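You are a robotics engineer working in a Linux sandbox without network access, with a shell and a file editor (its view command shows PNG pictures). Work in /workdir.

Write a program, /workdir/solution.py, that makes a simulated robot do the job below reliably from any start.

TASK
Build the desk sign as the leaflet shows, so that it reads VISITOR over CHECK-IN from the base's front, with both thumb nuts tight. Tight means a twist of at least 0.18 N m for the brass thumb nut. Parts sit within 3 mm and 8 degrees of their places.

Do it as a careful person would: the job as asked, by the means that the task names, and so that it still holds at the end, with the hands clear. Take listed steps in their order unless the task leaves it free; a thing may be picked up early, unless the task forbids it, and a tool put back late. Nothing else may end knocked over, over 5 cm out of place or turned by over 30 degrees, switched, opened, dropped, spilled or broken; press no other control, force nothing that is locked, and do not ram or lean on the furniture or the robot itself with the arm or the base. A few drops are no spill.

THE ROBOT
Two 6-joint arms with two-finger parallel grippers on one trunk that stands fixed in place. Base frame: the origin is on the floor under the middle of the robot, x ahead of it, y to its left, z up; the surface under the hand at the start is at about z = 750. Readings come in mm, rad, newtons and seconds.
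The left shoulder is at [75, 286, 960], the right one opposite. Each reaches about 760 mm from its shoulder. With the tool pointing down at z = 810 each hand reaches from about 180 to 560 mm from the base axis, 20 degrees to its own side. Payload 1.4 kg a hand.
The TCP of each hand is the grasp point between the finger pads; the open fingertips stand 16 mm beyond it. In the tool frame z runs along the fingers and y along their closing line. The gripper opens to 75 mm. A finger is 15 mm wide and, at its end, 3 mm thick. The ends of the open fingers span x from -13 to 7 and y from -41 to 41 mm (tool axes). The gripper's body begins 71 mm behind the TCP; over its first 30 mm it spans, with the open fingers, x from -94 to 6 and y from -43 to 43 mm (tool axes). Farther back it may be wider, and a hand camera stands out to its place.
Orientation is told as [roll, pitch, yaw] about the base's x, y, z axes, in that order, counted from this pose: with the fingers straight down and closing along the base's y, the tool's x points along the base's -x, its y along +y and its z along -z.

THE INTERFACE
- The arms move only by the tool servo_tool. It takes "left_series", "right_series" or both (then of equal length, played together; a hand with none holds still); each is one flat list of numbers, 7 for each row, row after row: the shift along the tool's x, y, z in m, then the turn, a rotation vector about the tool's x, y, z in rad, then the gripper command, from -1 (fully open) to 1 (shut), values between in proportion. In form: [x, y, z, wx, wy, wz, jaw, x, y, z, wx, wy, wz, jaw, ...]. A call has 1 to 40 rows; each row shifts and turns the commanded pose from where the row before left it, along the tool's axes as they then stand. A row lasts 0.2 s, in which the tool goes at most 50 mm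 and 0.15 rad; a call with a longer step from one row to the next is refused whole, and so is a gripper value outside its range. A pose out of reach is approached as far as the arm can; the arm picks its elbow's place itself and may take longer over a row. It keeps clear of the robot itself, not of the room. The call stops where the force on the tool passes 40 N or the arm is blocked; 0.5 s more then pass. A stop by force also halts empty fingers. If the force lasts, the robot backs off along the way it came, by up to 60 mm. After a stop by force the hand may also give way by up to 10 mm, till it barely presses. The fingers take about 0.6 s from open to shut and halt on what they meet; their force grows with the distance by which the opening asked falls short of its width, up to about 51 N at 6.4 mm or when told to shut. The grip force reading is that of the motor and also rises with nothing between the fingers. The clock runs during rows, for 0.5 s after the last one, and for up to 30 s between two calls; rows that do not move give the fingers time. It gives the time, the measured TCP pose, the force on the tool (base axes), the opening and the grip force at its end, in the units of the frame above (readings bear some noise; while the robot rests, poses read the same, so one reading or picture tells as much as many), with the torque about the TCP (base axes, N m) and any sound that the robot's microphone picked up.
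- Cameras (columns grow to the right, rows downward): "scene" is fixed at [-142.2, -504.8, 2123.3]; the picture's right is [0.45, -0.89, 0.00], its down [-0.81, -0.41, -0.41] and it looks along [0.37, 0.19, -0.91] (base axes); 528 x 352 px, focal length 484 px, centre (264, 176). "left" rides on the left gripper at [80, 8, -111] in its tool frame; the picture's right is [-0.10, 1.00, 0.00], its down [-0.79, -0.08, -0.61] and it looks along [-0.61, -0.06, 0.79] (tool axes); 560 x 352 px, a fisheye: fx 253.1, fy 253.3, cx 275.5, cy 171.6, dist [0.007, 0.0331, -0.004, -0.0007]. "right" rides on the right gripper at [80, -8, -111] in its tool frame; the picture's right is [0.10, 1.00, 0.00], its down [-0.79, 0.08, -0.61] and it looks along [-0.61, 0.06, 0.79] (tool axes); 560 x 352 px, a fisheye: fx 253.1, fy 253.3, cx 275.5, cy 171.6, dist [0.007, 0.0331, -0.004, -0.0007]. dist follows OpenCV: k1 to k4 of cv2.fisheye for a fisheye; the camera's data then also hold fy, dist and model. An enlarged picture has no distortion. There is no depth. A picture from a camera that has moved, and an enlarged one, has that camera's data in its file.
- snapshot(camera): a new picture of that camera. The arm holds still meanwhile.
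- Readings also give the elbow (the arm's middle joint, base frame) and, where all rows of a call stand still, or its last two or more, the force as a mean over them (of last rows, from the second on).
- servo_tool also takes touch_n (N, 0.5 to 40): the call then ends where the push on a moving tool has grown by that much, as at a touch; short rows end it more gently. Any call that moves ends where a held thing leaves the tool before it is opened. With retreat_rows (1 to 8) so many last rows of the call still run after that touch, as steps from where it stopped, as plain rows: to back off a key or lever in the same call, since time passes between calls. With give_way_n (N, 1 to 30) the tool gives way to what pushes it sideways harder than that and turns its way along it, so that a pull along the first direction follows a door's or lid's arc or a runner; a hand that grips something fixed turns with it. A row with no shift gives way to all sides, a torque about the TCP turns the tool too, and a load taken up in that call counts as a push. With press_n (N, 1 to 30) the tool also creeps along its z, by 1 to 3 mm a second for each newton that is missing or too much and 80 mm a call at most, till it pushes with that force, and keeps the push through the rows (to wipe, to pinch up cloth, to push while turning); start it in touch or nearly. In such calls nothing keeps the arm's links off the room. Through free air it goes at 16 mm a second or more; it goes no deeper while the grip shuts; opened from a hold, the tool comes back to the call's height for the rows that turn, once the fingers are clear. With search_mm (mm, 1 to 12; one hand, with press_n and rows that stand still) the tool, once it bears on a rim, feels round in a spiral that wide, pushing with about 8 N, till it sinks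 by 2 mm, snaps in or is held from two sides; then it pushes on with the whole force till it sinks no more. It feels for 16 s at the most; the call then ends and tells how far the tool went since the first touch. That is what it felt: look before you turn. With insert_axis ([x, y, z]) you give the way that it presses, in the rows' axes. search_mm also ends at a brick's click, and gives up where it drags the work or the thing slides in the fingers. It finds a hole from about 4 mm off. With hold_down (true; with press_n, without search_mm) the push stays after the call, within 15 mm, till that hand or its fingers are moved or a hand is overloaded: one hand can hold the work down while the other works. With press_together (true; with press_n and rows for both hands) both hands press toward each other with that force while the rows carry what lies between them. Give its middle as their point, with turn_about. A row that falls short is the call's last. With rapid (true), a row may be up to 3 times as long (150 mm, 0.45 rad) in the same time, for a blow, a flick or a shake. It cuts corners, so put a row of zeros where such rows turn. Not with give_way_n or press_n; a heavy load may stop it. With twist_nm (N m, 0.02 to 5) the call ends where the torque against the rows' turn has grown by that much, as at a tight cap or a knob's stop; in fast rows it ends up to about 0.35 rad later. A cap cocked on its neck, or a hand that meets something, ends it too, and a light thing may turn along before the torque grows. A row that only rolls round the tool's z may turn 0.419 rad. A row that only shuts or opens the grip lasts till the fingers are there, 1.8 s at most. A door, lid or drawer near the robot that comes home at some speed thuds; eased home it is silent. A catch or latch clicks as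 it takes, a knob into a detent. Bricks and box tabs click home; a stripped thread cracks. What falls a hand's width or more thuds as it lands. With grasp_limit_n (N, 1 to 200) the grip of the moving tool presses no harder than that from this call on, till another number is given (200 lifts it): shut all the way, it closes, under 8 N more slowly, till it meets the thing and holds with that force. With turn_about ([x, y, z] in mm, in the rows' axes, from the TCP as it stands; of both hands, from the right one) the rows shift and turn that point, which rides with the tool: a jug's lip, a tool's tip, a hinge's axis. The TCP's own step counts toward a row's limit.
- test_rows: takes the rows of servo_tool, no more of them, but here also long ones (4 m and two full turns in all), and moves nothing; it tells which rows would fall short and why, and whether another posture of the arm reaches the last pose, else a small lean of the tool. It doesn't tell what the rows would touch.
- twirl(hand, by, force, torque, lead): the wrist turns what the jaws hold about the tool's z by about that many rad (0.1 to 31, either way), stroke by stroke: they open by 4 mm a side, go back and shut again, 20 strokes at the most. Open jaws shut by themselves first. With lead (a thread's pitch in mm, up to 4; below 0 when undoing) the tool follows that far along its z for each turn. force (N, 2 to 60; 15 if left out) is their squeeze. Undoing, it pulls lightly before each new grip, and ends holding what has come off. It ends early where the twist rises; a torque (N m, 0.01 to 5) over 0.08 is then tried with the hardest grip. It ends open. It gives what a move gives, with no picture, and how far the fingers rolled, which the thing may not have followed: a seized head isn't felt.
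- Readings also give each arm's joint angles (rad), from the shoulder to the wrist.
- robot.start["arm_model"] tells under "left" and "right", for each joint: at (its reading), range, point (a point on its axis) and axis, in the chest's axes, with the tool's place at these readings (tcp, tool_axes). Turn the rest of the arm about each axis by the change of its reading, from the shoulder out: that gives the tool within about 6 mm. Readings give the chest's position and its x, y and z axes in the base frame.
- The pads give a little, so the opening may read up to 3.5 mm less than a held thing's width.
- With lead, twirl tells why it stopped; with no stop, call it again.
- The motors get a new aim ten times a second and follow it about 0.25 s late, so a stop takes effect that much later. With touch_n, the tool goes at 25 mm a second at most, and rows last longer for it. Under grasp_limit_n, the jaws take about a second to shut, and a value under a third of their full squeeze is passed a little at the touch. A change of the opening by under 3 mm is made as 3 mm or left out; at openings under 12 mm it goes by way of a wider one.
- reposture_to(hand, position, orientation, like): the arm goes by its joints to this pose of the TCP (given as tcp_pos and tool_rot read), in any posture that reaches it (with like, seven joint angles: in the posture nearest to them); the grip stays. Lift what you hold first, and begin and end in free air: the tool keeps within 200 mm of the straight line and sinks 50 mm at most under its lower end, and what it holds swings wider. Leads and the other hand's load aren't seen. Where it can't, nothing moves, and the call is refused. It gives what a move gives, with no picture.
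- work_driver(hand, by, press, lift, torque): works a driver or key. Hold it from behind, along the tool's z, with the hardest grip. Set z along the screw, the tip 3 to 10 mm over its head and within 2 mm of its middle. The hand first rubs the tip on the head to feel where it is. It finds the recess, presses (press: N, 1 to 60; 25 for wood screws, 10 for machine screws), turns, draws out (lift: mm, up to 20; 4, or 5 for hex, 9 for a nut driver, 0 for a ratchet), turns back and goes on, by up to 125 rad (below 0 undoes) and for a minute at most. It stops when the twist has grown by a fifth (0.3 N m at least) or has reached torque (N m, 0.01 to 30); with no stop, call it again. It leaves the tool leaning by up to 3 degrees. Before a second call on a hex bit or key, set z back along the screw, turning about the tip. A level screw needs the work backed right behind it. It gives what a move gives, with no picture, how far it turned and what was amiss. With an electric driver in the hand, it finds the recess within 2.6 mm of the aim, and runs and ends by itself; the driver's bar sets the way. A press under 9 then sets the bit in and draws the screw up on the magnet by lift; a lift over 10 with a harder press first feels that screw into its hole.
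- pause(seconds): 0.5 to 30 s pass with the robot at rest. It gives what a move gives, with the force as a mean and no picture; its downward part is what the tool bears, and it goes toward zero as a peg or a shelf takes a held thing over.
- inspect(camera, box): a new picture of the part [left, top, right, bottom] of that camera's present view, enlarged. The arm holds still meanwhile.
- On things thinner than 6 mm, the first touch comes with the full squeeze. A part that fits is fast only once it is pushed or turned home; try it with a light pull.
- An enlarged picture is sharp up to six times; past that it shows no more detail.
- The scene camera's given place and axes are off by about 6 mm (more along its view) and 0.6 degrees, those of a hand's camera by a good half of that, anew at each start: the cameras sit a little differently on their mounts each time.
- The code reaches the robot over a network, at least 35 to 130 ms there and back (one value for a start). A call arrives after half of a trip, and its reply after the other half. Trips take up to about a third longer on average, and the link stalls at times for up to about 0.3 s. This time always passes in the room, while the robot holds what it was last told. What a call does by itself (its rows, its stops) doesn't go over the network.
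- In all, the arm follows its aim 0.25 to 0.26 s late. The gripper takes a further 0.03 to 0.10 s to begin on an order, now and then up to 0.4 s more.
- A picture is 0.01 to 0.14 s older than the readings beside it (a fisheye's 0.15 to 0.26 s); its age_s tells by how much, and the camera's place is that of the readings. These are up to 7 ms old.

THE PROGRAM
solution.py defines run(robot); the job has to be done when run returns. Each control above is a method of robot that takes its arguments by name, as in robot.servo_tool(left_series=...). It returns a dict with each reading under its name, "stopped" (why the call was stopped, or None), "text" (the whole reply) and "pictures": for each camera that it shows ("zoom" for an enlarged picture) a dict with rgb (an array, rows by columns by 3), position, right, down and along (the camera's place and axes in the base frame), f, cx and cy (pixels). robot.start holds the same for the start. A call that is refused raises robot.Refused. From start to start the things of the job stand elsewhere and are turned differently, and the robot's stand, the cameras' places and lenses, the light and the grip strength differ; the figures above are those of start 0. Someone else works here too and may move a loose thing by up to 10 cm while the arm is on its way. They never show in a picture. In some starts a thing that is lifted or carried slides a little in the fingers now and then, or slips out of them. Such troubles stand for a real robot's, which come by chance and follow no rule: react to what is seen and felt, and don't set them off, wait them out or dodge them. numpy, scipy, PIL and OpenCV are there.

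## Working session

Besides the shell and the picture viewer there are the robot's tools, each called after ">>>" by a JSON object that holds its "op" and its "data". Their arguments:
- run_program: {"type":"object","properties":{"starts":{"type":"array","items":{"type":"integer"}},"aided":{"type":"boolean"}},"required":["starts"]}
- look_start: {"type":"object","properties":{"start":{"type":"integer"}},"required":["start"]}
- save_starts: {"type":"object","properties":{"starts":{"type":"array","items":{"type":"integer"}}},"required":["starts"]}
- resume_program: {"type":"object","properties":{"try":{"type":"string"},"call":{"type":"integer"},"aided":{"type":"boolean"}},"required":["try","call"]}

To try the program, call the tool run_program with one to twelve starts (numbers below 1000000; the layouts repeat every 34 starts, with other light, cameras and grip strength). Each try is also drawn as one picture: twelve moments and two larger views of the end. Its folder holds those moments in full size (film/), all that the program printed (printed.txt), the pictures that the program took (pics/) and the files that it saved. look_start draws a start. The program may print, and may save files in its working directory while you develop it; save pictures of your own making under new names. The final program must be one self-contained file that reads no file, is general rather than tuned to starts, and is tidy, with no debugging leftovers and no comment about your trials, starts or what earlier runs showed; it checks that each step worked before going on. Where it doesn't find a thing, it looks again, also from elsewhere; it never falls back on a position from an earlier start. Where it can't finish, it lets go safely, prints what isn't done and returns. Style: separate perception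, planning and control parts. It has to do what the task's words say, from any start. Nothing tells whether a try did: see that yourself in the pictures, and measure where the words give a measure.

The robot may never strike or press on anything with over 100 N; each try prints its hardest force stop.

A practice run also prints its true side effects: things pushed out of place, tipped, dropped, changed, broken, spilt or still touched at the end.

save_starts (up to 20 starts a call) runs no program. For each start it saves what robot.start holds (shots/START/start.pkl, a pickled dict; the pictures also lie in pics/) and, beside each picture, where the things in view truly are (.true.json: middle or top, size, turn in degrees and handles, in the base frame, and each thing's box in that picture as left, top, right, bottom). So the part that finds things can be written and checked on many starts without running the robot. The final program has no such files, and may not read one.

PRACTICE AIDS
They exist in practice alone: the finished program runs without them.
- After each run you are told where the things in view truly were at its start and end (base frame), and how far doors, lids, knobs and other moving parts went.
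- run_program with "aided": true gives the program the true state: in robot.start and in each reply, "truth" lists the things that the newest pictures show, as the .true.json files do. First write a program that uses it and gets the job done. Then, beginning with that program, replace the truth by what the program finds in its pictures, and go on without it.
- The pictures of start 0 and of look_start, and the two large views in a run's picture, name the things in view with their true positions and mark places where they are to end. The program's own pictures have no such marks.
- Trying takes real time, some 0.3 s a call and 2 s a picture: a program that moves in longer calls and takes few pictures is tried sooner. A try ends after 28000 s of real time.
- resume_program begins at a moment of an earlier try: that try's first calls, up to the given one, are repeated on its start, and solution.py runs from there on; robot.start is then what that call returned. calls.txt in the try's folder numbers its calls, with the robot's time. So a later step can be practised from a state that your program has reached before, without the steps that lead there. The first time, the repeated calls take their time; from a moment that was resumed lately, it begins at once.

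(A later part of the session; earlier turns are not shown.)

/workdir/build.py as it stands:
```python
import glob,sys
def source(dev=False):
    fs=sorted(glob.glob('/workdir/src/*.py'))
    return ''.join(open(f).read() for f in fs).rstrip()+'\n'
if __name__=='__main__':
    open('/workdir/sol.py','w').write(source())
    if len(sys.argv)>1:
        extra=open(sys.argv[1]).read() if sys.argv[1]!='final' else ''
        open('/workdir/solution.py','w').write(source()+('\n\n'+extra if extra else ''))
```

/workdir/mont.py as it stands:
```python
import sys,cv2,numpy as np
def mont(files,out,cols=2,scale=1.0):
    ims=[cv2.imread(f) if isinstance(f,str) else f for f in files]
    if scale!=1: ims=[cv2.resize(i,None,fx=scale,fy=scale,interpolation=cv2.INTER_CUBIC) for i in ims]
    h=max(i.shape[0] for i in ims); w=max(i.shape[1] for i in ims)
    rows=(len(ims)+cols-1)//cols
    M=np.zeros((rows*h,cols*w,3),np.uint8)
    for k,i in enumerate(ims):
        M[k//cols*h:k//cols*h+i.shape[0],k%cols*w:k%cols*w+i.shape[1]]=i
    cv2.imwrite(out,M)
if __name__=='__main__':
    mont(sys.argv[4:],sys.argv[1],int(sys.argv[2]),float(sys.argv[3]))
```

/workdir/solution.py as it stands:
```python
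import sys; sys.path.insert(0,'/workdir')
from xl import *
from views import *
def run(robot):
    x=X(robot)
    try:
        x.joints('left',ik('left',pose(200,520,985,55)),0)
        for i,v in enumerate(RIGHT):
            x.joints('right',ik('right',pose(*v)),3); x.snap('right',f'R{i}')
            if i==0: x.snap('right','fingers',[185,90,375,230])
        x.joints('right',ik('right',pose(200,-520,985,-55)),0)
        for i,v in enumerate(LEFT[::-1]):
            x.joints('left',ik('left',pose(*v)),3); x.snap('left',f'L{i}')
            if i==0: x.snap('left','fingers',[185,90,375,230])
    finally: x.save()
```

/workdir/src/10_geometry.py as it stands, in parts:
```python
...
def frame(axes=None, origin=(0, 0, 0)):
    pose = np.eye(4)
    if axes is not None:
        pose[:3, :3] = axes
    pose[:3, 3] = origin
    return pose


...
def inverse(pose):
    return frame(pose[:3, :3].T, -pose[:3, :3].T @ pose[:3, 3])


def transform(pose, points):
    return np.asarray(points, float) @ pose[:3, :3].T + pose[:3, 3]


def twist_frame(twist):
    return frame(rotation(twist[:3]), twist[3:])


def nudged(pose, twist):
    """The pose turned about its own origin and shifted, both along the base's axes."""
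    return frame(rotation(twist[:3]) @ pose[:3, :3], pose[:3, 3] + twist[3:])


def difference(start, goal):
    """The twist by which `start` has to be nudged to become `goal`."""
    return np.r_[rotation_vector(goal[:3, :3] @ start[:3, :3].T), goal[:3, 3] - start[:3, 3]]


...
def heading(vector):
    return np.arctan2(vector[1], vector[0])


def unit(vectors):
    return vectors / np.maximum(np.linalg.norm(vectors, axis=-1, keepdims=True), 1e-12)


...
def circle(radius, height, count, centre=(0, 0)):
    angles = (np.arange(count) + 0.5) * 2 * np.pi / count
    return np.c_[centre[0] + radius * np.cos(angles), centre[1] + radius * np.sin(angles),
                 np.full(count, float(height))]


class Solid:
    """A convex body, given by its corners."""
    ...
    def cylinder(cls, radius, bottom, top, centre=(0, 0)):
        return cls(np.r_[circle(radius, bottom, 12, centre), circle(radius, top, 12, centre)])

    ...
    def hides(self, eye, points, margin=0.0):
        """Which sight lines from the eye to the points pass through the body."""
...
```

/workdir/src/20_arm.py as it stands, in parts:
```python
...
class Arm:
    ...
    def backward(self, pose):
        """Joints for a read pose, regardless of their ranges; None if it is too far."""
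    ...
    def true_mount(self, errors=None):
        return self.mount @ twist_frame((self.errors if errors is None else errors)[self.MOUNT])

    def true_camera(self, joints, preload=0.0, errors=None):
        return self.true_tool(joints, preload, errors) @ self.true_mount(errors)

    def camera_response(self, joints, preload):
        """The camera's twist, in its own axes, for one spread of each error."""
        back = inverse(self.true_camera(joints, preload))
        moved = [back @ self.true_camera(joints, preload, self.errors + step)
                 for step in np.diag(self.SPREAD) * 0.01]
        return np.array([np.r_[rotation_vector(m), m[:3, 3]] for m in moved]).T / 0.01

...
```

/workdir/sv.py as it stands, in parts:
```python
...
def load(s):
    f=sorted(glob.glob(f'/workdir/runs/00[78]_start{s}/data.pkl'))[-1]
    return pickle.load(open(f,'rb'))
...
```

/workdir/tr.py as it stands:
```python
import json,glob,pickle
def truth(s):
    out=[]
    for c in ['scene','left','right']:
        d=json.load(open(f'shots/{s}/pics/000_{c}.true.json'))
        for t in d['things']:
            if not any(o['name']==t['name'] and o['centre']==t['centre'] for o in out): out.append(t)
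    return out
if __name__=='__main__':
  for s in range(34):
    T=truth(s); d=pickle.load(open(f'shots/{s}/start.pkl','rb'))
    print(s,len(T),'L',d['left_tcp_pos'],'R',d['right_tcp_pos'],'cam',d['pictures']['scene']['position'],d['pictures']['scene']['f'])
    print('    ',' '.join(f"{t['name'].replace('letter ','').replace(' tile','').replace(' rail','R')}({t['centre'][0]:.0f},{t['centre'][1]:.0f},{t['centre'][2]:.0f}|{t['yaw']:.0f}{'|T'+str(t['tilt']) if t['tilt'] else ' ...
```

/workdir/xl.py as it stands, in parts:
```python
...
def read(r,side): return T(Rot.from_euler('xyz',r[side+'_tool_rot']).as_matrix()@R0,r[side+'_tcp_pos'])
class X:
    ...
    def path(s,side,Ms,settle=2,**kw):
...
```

View /workdir/v/a.png

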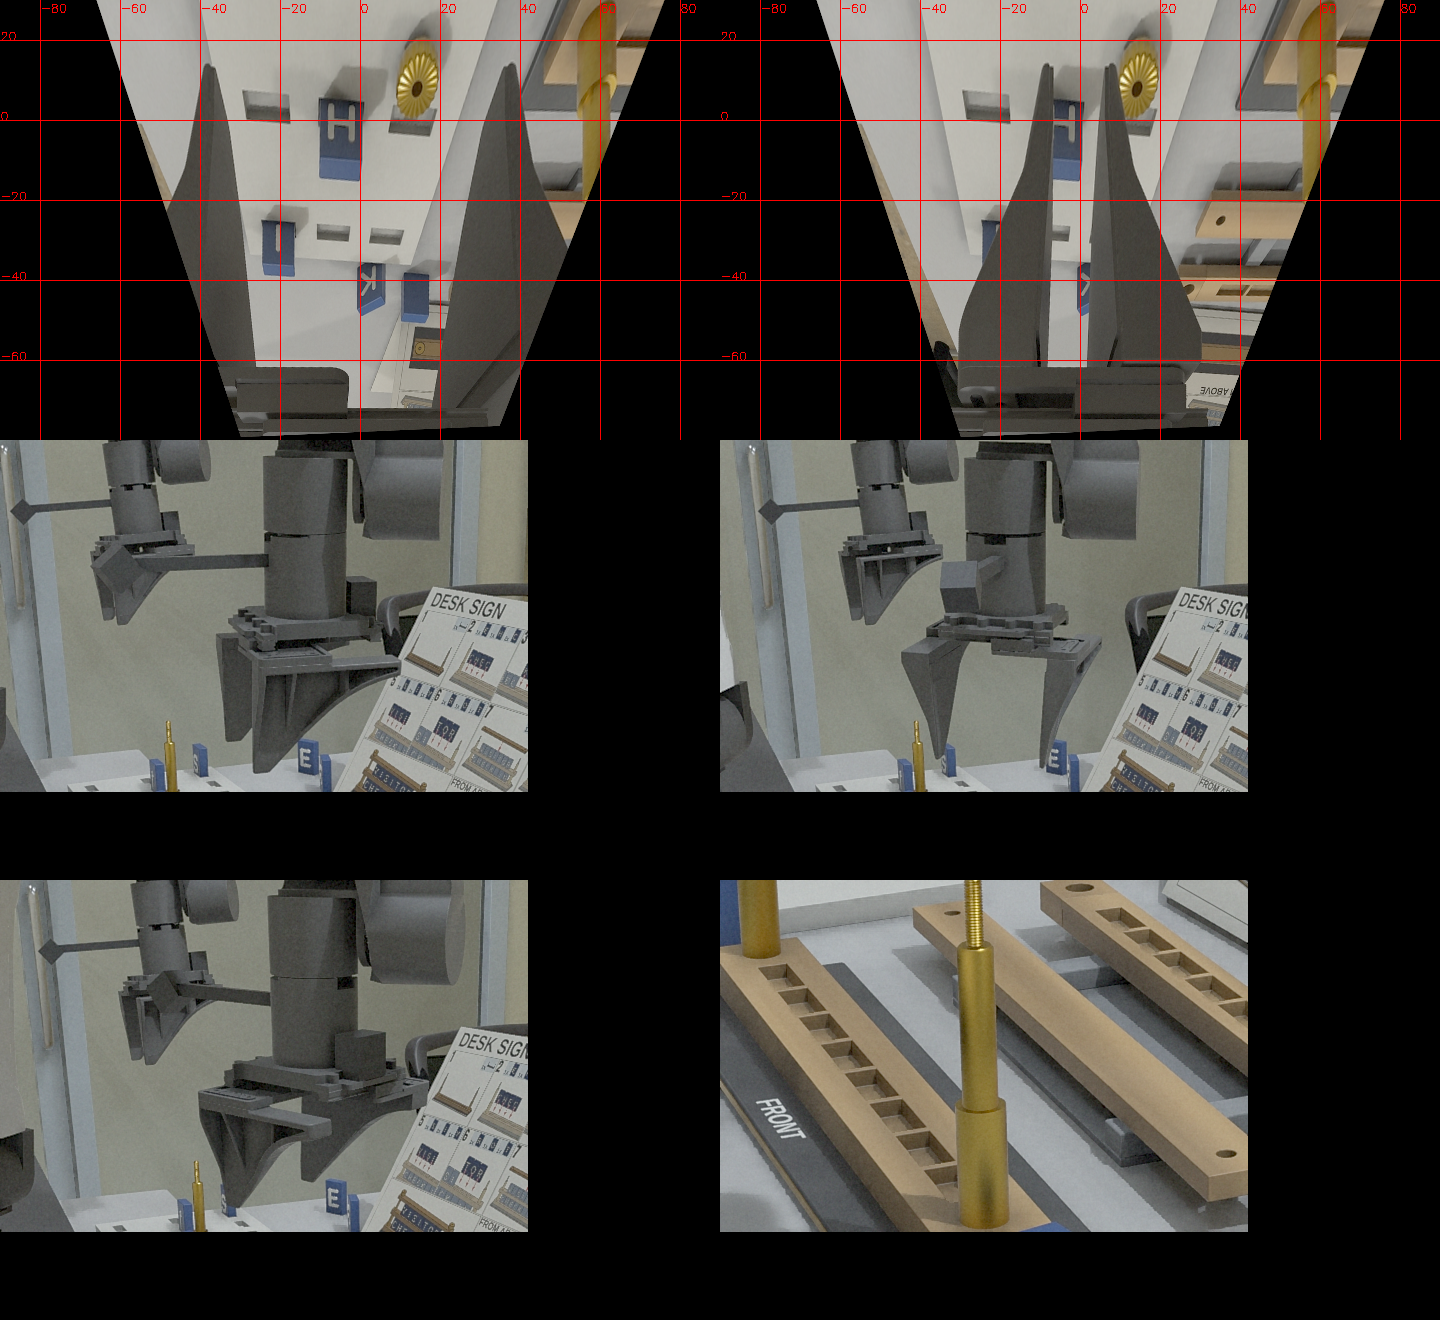

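```bash
cd /workdir && cat > src/30_shapes.py <<'EOF'

# ======================================================================================
# Models: the things of the job and the gripper
# ======================================================================================
# Every part's x points away from the reader, its y to the reader's left and its z up.

DESK = 750.0
TILE = np.array([12.0, 30.0, 48.0])
SLOT_SIZE, SLOT_PITCH, SLOT_DEPTH = (13.2, 31.2), 34.0, 7.0
LOWER_ROW, UPPER_ROW = "CHECK-IN", "VISITOR"
HALF_LENGTH, POST_Y = 168.0, 152.0
PLATE_TOP, BASE_TOP = 6.0, 20.0
POST_STEPS = ((8.5, 61.5), (6.0, 117.5), (3.0, 141.5))
POST_TIP = POST_STEPS[-1][1]

BLUE, WARM, BRIGHT, DARK = range(4)
Edges = namedtuple("Edges", "points along inward cue")


def join_edges(parts):
    parts = [Edges(np.zeros((0, 3)), np.zeros((0, 3)), np.zeros((0, 3)), np.zeros(0, int)), *parts]
    return Edges(*(np.concatenate(column) for column in zip(*parts)))


def line_edge(start, end, inward, cue, step=3.0, trim=1.5):
    start, end = np.array(start, float), np.array(end, float)
    length = np.linalg.norm(end - start)
    along = (end - start) / length
    count = max(2, int(length / step))
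    points = start + np.linspace(trim, length - trim, count)[:, None] * along
    return Edges(points, np.tile(along, (count, 1)), np.tile(inward, (count, 1)) * 1.0,
                 np.full(count, cue))


def ring_edge(radius, height, centre, cue, outside=False, count=16):
    points = circle(radius, height, count, centre)
    radial = circle(1, 0, count)
    return Edges(points, np.cross(UP, radial), radial if outside else -radial, np.full(count, cue))


def box_outline(eye, low, high, cue, step, bevel=0.0):
    """The edges of a box that bound it as seen from the eye."""
    bounds, axes, parts = np.array([low, high], float), np.eye(3), []
    facing = np.array([eye < bounds[0], eye > bounds[1]])
    for a, b, c in ((0, 1, 2), (0, 2, 1), (1, 2, 0)):
        for i, j in itertools.product((0, 1), (0, 1)):
            if facing[i, a] != facing[j, b]:
                inward = (1 - 2 * i) * axes[a] + (1 - 2 * j) * axes[b]
                corner = bounds[i, a] * axes[a] + bounds[j, b] * axes[b] + bevel * inward
                parts.append(line_edge(corner + bounds[0, c] * axes[c],
                                       corner + bounds[1, c] * axes[c], inward, cue, step))
    return parts


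def cylinder_outline(eye, radius, bottom, top, centre, cue, step=3.0):
    offset = eye[:2] - centre
    if np.linalg.norm(offset) < radius + 3:
        return []
    parts = []
    for side in (-1, 1):
        angle = heading(offset) + side * np.arccos(radius / np.linalg.norm(offset))
        radial = np.array([np.cos(angle), np.sin(angle), 0])
        foot = np.r_[centre, 0] + radius * radial
        parts.append(line_edge(foot + bottom * UP, foot + top * UP, -radial, cue, step))
    return parts


def slot_y(index, count):
    return ((count - 1) / 2 - index) * SLOT_PITCH


def slot_rims(count, height):
    x, y = np.array(SLOT_SIZE) / 2
    parts = []
    for middle in slot_y(np.arange(count), count):
        for s in (-1, 1):
            parts.append(line_edge((s * x, middle - y, height), (s * x, middle + y, height),
                                   (s, 0, 0), BRIGHT, 5.0, 3.0))
            parts.append(line_edge((-x, middle + s * y, height), (x, middle + s * y, height),
                                   (0, s, 0), BRIGHT, 3.0, 2.5))
    return parts


class Thing:
    """A rigid part: its pose, its convex pieces and the edges by which it is seen."""

    solids = ()

    def __init__(self, pose):
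        self.pose = pose

    @property
    def place(self):
        return self.pose[:3, 3]

    def outline(self, eye):
        raise NotImplementedError


class Tile(Thing):
    """Its origin is its middle; the letter is on the face toward -x."""

    solids = (Solid.box(-TILE / 2, TILE / 2),)
    radius = 30.0

    def __init__(self, pose):
        super().__init__(pose)
        self.letter = None

    def outline(self, eye):
        return join_edges(box_outline(eye, -TILE / 2, TILE / 2, BLUE, 3.0, 0.15))


class Base(Thing):
    """Its origin is on the desk, under the middle of the row of slots."""

    radius = 230.0
    posts = [(0.0, -POST_Y), (0.0, POST_Y)]
    strip = ((-20, -HALF_LENGTH, PLATE_TOP), (20, HALF_LENGTH, BASE_TOP))
    solids = (Solid.box(*strip), Solid.box((-45, -172, 0), (45, 172, PLATE_TOP)),
              *(Solid.cylinder(radius, BASE_TOP, top, post)
                for post in posts for radius, top in POST_STEPS))
    rims = slot_rims(len(LOWER_ROW), BASE_TOP)

    def outline(self, eye):
        parts = box_outline(eye, *self.strip, WARM, 8.0) + self.rims
        for post in self.posts:
            bottom = BASE_TOP
            for radius, top in POST_STEPS:
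                parts += cylinder_outline(eye, radius, bottom, top - 1, post, WARM)
                bottom = top
        return join_edges(parts)


class Rail(Thing):
    """Its origin is the middle of its underside."""

    radius = 170.0

    def __init__(self, pose, slotted):
        super().__init__(pose)
        self.slotted = slotted
        self.height, self.hole = (14.0, 6.65) if slotted else (10.0, 3.75)
        self.bounds = ((-14, -HALF_LENGTH, 0), (14, HALF_LENGTH, self.height))
        self.solids = (Solid.box(*self.bounds),)
        self.rims = [ring_edge(self.hole, self.height, post, BRIGHT, True) for post in Base.posts]
        if slotted:
            self.rims += slot_rims(len(UPPER_ROW), self.height)

    def outline(self, eye):
        return join_edges(box_outline(eye, *self.bounds, WARM, 8.0) + self.rims)


def gripper_solids(gap):
    """The fingers and the body, in the tool's frame."""
    def slab(z, back, thickness, side):
        return [(x, side * (gap / 2 + t), z) for x in (back, 7) for t in (0, thickness)]

    sections = ((16, -7, 3), (-10, -30, 6), (-48, -62, 23), (-60, -94, 23))
    fingers = [Solid(slab(*lower, side) + slab(*upper, side))
               for side in (-1, 1) for lower, upper in zip(sections, sections[1:])]
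    width = max(43, gap / 2 + 23)
    return fingers + [Solid.box((-94, -width, -101), (7, width, -60)),
                      Solid.cylinder(32, -200, -101, (-44, 0))]

EOF
cat > src/40_picture.py <<'EOF'

# ======================================================================================
# Perception: pictures
# ======================================================================================

CUE_WEIGHTS = np.array([[-1, 0, 1], [1, 0, -1], [1 / 3] * 3, [-1 / 3] * 3], np.float32)
CUE_LEVEL = np.array([0.35, 0.3, -9, -9])
CUE_CONTRAST = np.array([0.2, 0.2, 0.12, 0.4])

Sighting = namedtuple("Sighting", "picture thing points normals expected")


def camera_pose(data):
    u, _, vt = np.linalg.svd(np.array([data["right"], data["down"], data["along"]], float).T)
    return frame(u @ vt, data["position"])


def sample(image, pixels, outside=0.0):
    """Values of an image at pixel places of any shape."""
    flat = np.clip(np.nan_to_num(pixels.reshape(-1, 2), nan=-9), -9, 9999)
    values = [ndimage.map_coordinates(plane, flat.T[::-1], np.float32, order=1, cval=outside)
              for plane in np.moveaxis(np.atleast_3d(image), 2, 0)]
    return np.stack(values, -1).reshape(pixels.shape[:-1] + image.shape[2:])


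class Picture:
    """A picture of a hand camera, with the arm's state in which it was taken."""

    def __init__(self, data, arm, command, gap):
        self.rgb = np.asarray(data["rgb"], np.uint8)
        self.arm, self.gap = arm, gap
        self.focal = np.array([data["f"], data.get("fy", data["f"])], float)
        self.centre = np.array([data["cx"], data["cy"]], float) - 0.5
        self.distortion = np.array(data["dist"]) if data.get("model") == "fisheye" else None
        self.joints = arm.backward(camera_pose(data) @ inverse(arm.mount))
        self.preload = np.clip((command - self.joints) / 0.005, -1, 1)
        self.white = np.zeros(3, np.float32)
        self.wobble = np.zeros(6)
        self.masks = {}
        self.response = None
        self.update()

    def update(self):
        self.pose = self.arm.true_camera(self.joints, self.preload) @ twist_frame(self.wobble)
        self.tool = self.pose @ inverse(self.arm.true_mount())
        self.eye = self.pose[:3, 3]

    def _bent(self, angles):
        return angles * np.polyval(np.r_[self.distortion[::-1], 1], angles**2)

    def project(self, points):
        local = (points - self.eye) @ self.pose[:3, :3]
        if self.distortion is None:
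            scale = 1 / np.maximum(local[..., 2], 1e-3)
        else:
            radius = np.maximum(np.hypot(local[..., 0], local[..., 1]), 1e-9)
            scale = self._bent(np.minimum(np.arctan2(radius, local[..., 2]), 1.6)) / radius
        return local[..., :2] * scale[..., None] * self.focal + self.centre

    def rays(self, pixels):
        """Unit sight lines in the camera's axes."""
        plane = (pixels - self.centre) / self.focal
        if self.distortion is None:
            return unit(np.concatenate([plane, np.ones_like(plane[..., :1])], -1))
        radius = np.linalg.norm(plane, axis=-1, keepdims=True)
        table = np.linspace(0, 1.5, 600)
        angle = np.interp(radius, self._bent(table), table)
        return np.concatenate([unit(plane) * np.sin(angle), np.cos(angle)], -1)

    def on_level(self, pixels, height):
        """Where the sight lines of these pixels come down to a height."""
        rays = self.rays(pixels) @ self.pose[:3, :3].T
        return self.eye + rays * (height - self.eye[2]) / np.minimum(rays[..., 2:], -1e-3)

    def in_frame(self, pixels, border=3):
        inside = np.all((pixels >= border) & (pixels < np.array(self.rgb.shape[1::-1]) - border), -1)
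        if self.distortion is not None:
            inside &= np.linalg.norm(pixels - self.centre, axis=-1) < 272 - border
        return inside

    def behind_gripper(self, points, margin):
        eye = self.arm.true_mount()[:3, 3]
        local = transform(inverse(self.tool), points)
        return np.any([s.hides(eye, local, margin) for s in gripper_solids(self.gap)], 0)

    def logs(self):
        """Logarithms of the colours; the desk is neutral."""
        return np.log(cv2.GaussianBlur(self.rgb.astype(np.float32), (0, 0), 0.7) + 6) - self.white

    def mask(self, name):
        if name not in self.masks:
            self.masks[name] = getattr(self, "_mask_" + name)().astype(np.uint8)
        return self.masks[name]

    def _mask_open(self):
        height, width = self.rgb.shape[:2]
        pixels = np.stack(np.meshgrid(np.arange(1.5, width, 4), np.arange(1.5, height, 4)), -1)
        far = transform(self.pose, 500 * self.rays(pixels))
        free = self.in_frame(pixels, 1) & ~self.behind_gripper(far, 3.0)
        return cv2.resize(free.astype(np.uint8), (width, height), interpolation=cv2.INTER_NEAREST)

    def _mask_blue(self):
        blue = (self.logs() @ CUE_WEIGHTS[BLUE] > 0.45).astype(np.uint8)
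        return ndimage.binary_fill_holes(cv2.morphologyEx(blue, cv2.MORPH_CLOSE, np.ones((3, 3))))

    def _mask_brass(self):
        red, green, blue = np.moveaxis(self.logs(), 2, 0)
        return (green - blue > 0.6) & (green - blue > 1.3 * (red - green))

    def _mask_wood(self):
        return (self.logs() @ CUE_WEIGHTS[WARM] > 0.4) & (self.mask("brass") == 0)

    def shows(self, name, points):
        """Whether the points are in view, and whether they have that colour there."""
        pixels = np.rint(self.project(points)).astype(int)
        column = np.clip(pixels[..., 0], 0, self.rgb.shape[1] - 1)
        row = np.clip(pixels[..., 1], 0, self.rgb.shape[0] - 1)
        seen = (column == pixels[..., 0]) & (row == pixels[..., 1])
        seen &= self.mask("open")[row, column] > 0
        return seen, seen & (self.mask(name)[row, column] > 0)

    def hidden(self, points, things, margin=0.5):
        hidden = np.zeros(points.shape[:-1], bool)
        for thing in things:
            back = inverse(thing.pose)
            eye, local = transform(back, self.eye), transform(back, points)
            near = np.linalg.norm(np.cross(unit(local - eye), eye), axis=-1) < thing.radius + 2
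            if near.any():
                for solid in thing.solids:
                    hidden[near] |= solid.hides(eye, local[near], margin)
        return hidden

    def sight(self, thing, reach, others=(), edges=None):
        """Find the thing's edges within `reach` mm of where they are expected."""
        if edges is None:
            edges = thing.outline(transform(inverse(thing.pose), self.eye))
        points = transform(thing.pose, edges.points)
        pixels = self.project(points)
        keep = self.in_frame(pixels, 5)
        if keep.any() and thing.solids:
            keep[keep] = ~(self.behind_gripper(points[keep], 1.0)
                           | self.hidden(points[keep], [thing], -0.4)
                           | self.hidden(points[keep], [o for o in others if o is not thing]))
        edges, points, pixels = Edges(*(c[keep] for c in edges)), points[keep], pixels[keep]
        if not keep.any():
            return Sighting(self, thing, points, points, 0)
        axes = thing.pose[:3, :3].T
        along = unit(self.project(points + 0.1 * edges.along @ axes) - pixels)
        across = along[:, ::-1] * [1, -1]
        inner = self.project(points + 0.1 * edges.inward @ axes) - pixels
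        across *= np.where((inner * across).sum(1) < 0, -1, 1)[:, None]
        distance = np.linalg.norm(points - self.eye, axis=1)
        window = np.clip(reach * self.focal[0] / distance, 1.5, 40)
        offset, found = self._search(pixels, across, window, edges.cue)
        pixels = pixels + offset[:, None] * across
        normals = unit(np.cross(self.rays(pixels), self.rays(pixels + along)))
        normals /= np.hypot(0.4 / self.focal[0], 0.12 / distance)[:, None]
        return Sighting(self, thing, edges.points[found], normals[found], len(points))

    def _search(self, pixels, across, window, cue):
        """The step of the right kind along each search line, to a fraction of a pixel."""
        steps = np.arange(-np.ceil(window.max()) - 3, np.ceil(window.max()) + 3.1, 0.5)
        lines = pixels[:, None] + steps[:, None] * across[:, None]
        along = across[:, None, ::-1] * [1, -1]
        colours = sum(sample(self.rgb, lines + k * along) for k in (-1, 0, 1)) / 3
        slope = np.linalg.norm(ndimage.gaussian_filter1d(colours, 1.6, axis=1, order=1), axis=2)
        level = np.einsum("ijk,ik->ij", np.log(colours + 6) - self.white, CUE_WEIGHTS[cue])
        level = ndimage.gaussian_filter1d(level, 1.0, axis=1)
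        inner, outer = np.roll(level, -3, 1), np.roll(level, 3, 1)
        good = (slope >= np.roll(slope, 1, 1)) & (slope > np.roll(slope, -1, 1)) & (slope > 1.0)
        good &= (inner - outer > CUE_CONTRAST[cue, None]) & (inner > CUE_LEVEL[cue, None])
        good &= (np.abs(steps) <= window[:, None]) & self.in_frame(lines, 2)
        score = good * np.sqrt(slope) * (inner - outer) * np.exp(-(steps / window[:, None])**2)
        best, rows = np.clip(score.argmax(1), 1, len(steps) - 2), np.arange(len(pixels))
        before, peak, after = (slope[rows, best + k] for k in (-1, 0, 1))
        fraction = (before - after) / np.minimum(2 * (before - 2 * peak + after), -1e-6)
        return steps[best] + 0.5 * np.clip(fraction, -1, 1), good[rows, best]


def balance_white(pictures):
    """The colour cast of one camera, from the bright grey surfaces below it."""
    casts = []
    for picture in pictures:
        logs = picture.logs()[10:130, 150:410].reshape(-1, 3) + picture.white
        logs = logs[logs.mean(1) > np.median(logs.mean(1))]
        casts.append(np.median(logs - logs[:, 1:2], axis=0))
    return np.median(casts, axis=0).astype(np.float32)

EOF
cat > src/45_adjust.py <<'EOF'

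# ======================================================================================
# Perception: fitting arms and things to what is seen
# ======================================================================================

WOBBLE = np.r_[[0.08 * DEG] * 3, [0.35] * 3]
FREE = np.r_[[30 * DEG] * 3, [30.0] * 3]
ON_LEVEL = np.r_[1e-5, 1e-5, 30 * DEG, 30.0, 30.0, 1e-3]


def misfit(sighting):
    """Errors of a sighting, and how they change with the camera's and the thing's twist."""
    picture, thing = sighting.picture, sighting.thing
    world = transform(thing.pose, sighting.points)
    local = (world - picture.eye) @ picture.pose[:3, :3]
    normals = sighting.normals / np.linalg.norm(local, axis=1, keepdims=True)
    turned = normals @ picture.pose[:3, :3].T
    return ((normals * local).sum(1), -np.c_[np.cross(local, normals), normals],
            np.c_[np.cross(world - thing.place, turned), turned])


def agreement(sightings):
    """The share of the expected edge points that were found where they belong."""
    good = sum((np.abs(misfit(s)[0]) < 2.5).sum() for s in sightings)
    return good / max(sum(s.expected for s in sightings), 1)


class Fingertips(Thing):
    """The fingers as a picture's own camera sees them; they tell where it is mounted."""

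    def __init__(self, picture):
        self.picture = picture

    @property
    def pose(self):
        return self.picture.tool


def adjust(sightings, loose, arms=(), wobble=WOBBLE, rounds=4, tolerance=1.5):
    """Robust least squares over arm errors, single pictures' poses and things' poses.

    `loose` maps each thing that may move to its expected pose and the spread about it.
    """
    sightings = [s for s in sightings if len(s.points)]
    pictures = list(dict.fromkeys(s.picture for s in sightings))
    columns, size = {}, 0
    for key, count in [*((a, len(Arm.SPREAD)) for a in arms), *((k, 6) for k in [*pictures, *loose])]:
        columns[key] = np.arange(size, size + count)
        size += count
    for _ in range(rounds):
        matrix, gradient = np.eye(size), np.zeros(size)
        for arm in arms:
            gradient[columns[arm]] = (arm.errors - Arm.TYPICAL) / Arm.SPREAD
        for picture in pictures:
            gradient[columns[picture]] = picture.wobble / wobble
        for thing, (expected, spread) in loose.items():
            gradient[columns[thing]] = difference(expected, thing.pose) / spread
        for sighting in sightings:
            picture, thing = sighting.picture, sighting.thing
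            errors, by_camera, by_thing = misfit(sighting)
            blocks = []
            if isinstance(thing, Fingertips):
                blocks.append((columns[picture.arm][Arm.MOUNT], by_camera * Arm.SPREAD[Arm.MOUNT]))
            else:
                blocks.append((columns[picture], by_camera * wobble))
                if picture.arm in columns:
                    if picture.response is None:
                        picture.response = picture.arm.camera_response(picture.joints, picture.preload)
                    blocks.append((columns[picture.arm], by_camera @ picture.response))
                if thing in loose:
                    blocks.append((columns[thing], by_thing * loose[thing][1]))
            index = np.concatenate([b[0] for b in blocks])
            slopes = np.concatenate([b[1] for b in blocks], axis=1)
            weighted = slopes.T / (1 + (errors / tolerance)**2)
            matrix[np.ix_(index, index)] += weighted @ slopes
            gradient[index] += weighted @ errors
        step = -np.linalg.solve(matrix, gradient)
        for arm in arms:
            arm.errors = arm.errors + step[columns[arm]] * Arm.SPREAD
        for picture in pictures:
            picture.wobble = picture.wobble + step[columns[picture]] * wobble
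            picture.update()
        for thing, (_, spread) in loose.items():
            thing.pose = nudged(thing.pose, step[columns[thing]] * spread)


def tile_spots(picture):
    """Middles of the blue patches that have a tile's size, as pixels."""
    count, labels, stats, middles = cv2.connectedComponentsWithStats(picture.mask("blue"))
    cut = np.bincount(labels[picture.mask("open") == 0], minlength=count) > 0
    distance = np.linalg.norm(picture.on_level(middles, DESK + 24) - picture.eye, axis=1)
    area = stats[:, cv2.CC_STAT_AREA] * (distance / picture.focal[0])**2
    return middles[~cut & (distance < 520) & (area > 250) & (area < 2200)]


def align_roughly(arm, pictures):
    """Fit an arm's errors so that the tiles fall on the same spots in all its pictures."""
    spots = [tile_spots(p) for p in pictures]
    owner = np.concatenate([np.full(len(s), i) for i, s in enumerate(spots)])
    responses = [p.pose[:3, :3] @ arm.camera_response(p.joints, p.preload).reshape(2, 3, -1)
                 for p in pictures]
    for width in (22, 18, 15, 12, 10, 8, 6, 5, 4, 4, 3, 3):
        places, slopes = [], []
        for picture, pixels, (turn, move) in zip(pictures, spots, responses):
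            rays = picture.on_level(pixels, DESK + 24) - picture.eye
            motion = move + np.cross(turn.T, rays[:, None]).transpose(0, 2, 1)
            motion -= (rays / rays[:, 2:])[:, :, None] * motion[:, 2:]
            places.append((picture.eye + rays)[:, :2])
            slopes.append(motion[:, :2])
        places, slopes = np.concatenate(places), np.concatenate(slopes)
        first, second = cKDTree(places).query_pairs(3 * width, output_type="ndarray").T
        errors = places[first] - places[second]
        weights = np.exp(-(errors**2).sum(1) / (2 * width**2)) * (owner[first] != owner[second])
        slopes = slopes[first] - slopes[second]
        weighted = slopes * weights[:, None, None] / (3 * width**2)
        matrix = np.eye(len(Arm.SPREAD)) + np.einsum("nij,nik->jk", weighted, slopes)
        gradient = (arm.errors - Arm.TYPICAL) / Arm.SPREAD + np.einsum("nij,ni->j", weighted, errors)
        arm.errors = arm.errors - np.linalg.solve(matrix, gradient) * Arm.SPREAD
        for picture in pictures:
            picture.update()

EOF
cat > off.py <<'EOF'
"""offline helpers"""
import sys,os,time,pickle; sys.path.insert(0,'/workdir')
os.environ['OMP_NUM_THREADS']='1'; os.environ['OPENBLAS_NUM_THREADS']='1'
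os.system('python /workdir/build.py')
from sol import *
import sol, xl, sv
from mont import mont
from tr import truth
np.set_printoptions(precision=2,suppress=True,linewidth=200)
def survey(s):
    d=sv.load(s); arms={}; pics={'left':[],'right':[]}; zoom={}
    for p in d['pics']:
        side=p['side']
        if side not in arms: arms[side]=Arm(side,inverse(xl.read(p['reading'],side))@camera_pose(p))
        q=Picture(p,arms[side],arms[side].backward(p['cmd']),75.); q.tag=p['tag']
        if p['tag']=='fingers': zoom[side]=q
        else: pics[side].append(q)
    for side in pics:
        w=balance_white(pics[side])
        for q in pics[side]+[zoom[side]]: q.white=w
    return arms,pics,zoom
def ortho(pics,z,x=(100,750),y=(-800,450),step=2.,far=450):
    X,Y=np.meshgrid(np.arange(x[1],x[0],-step),np.arange(y[1],y[0],-step),indexing='ij'); P=np.stack([X,Y,np.full_like(X,z)],-1)
    acc=np.zeros(X.shape+(3,)); W=np.zeros(X.shape)+1e-12
    for p in pics:
        seen,_=p.shows('blue',P); dist=np.linalg.norm(P-p.eye,axis=-1); w=seen*(dist<far)*(300/dist)**4
        acc+=w[...,None]*sample(p.rgb,p.project(P)); W+=w
    return np.clip(acc/W[...,None]*1.3,0,255).astype('u1')[...,::-1].copy()
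def draw(p,sightings,scale=2,gam=.75):
    im=cv2.resize((255*(p.rgb[...,::-1]/255.)**gam).astype('u1'),None,fx=scale,fy=scale,interpolation=cv2.INTER_CUBIC)
    for s in sightings:
        if s.picture is p and len(s.points):
            e=misfit(s)[0]
            for uv,k in zip(p.project(transform(s.thing.pose,s.points)),e):
                cv2.circle(im,tuple(int(round(v*16)) for v in (uv+.5)*scale-.5),14,(0,255,0) if abs(k)<2.5 else (0,0,255),-1,cv2.LINE_AA,4)
    return im
EOF
cat > t1.py <<'EOF'
from off import *
ims=[]
for s in (1,15):
    arms,pics,zoom=survey(s); t=time.time()
    for side in arms:
        align_roughly(arms[side],pics[side]); print(s,side,[len(tile_spots(p)) for p in pics[side]],arms[side].errors[:6]/DEG,time.time()-t)
        ims.append(ortho(pics[side],770))
p=pics['right'][0]; im=p.rgb[...,::-1].copy(); im[p.mask('open')==0,1]+=40; ims.append(im)
im=p.rgb[...,::-1].copy(); im[p.mask('blue')>0]=255,0,0; im[p.mask('wood')>0]=0,0,255; im[p.mask('brass')>0]=0,255,255; ims.append(im)
mont(ims,'v/a.png',2,1)
EOF
python t1.py
```

```text
1 right [5, 2, 4, 2, 3, 2, 3, 3, 5, 4, 1, 5, 2] [ 0.08  1.29 -0.66  0.56  0.29 -1.16] 0.5858783721923828
1 left [1, 2, 1, 5, 7, 5, 7, 6, 5] [ 0.07  0.99  0.32 -0.9  -2.24 -0.69] 1.9770925045013428
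15 right [4, 4, 1, 4, 3, 2, 5, 4, 5, 6, 4, 1, 1] [-0.02  1.24  0.94  1.54 -1.04 -1.11] 0.5626847743988037
15 left [4, 2, 1, 4, 5, 7, 4, 5, 6] [ 0.05  0.11 -0.06 -2.19  0.98 -1.6 ] 1.6080520153045654
```

View /workdir/v/a.png

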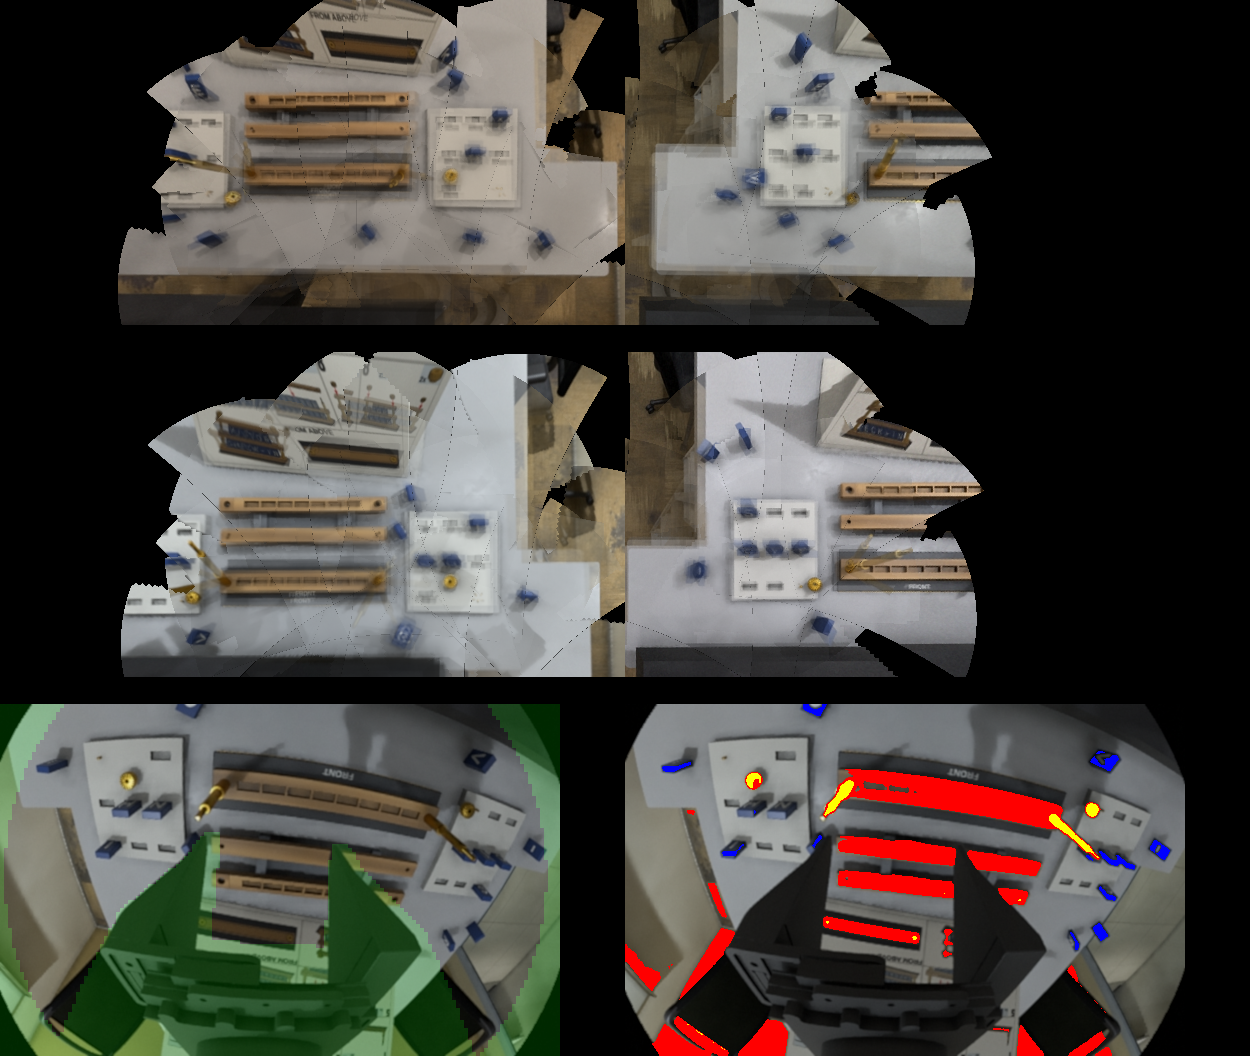

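```bash
cd /workdir && cat > t1.py <<'EOF'
from off import *
ims=[]
for s,side,i in ((15,'right',0),(16,'right',4),(18,'left',4),(6,'left',5),(20,'right',9),(3,'left',3)):
    arms,pics,zoom=survey(s)
    p=pics[side][i]; L=p.logs(); b=L@CUE_WEIGHTS[BLUE]
    im=(p.rgb[...,::-1]*.8).astype('u1')
    for lo,c in ((.15,(90,90,0)),(.22,(255,255,0)),(.3,(0,255,0)),(.45,(255,0,0))): im[b>lo]=c
    for lo,c in ((.2,(0,90,90)),(.3,(0,160,255)),(.45,(0,0,255))): im[-b>lo]=c
    im[p.mask('brass')>0]=0,255,255
    ims.append(im)
mont(ims,'v/a.png',3,1)
EOF
python t1.py
```

```text
(no output)
```

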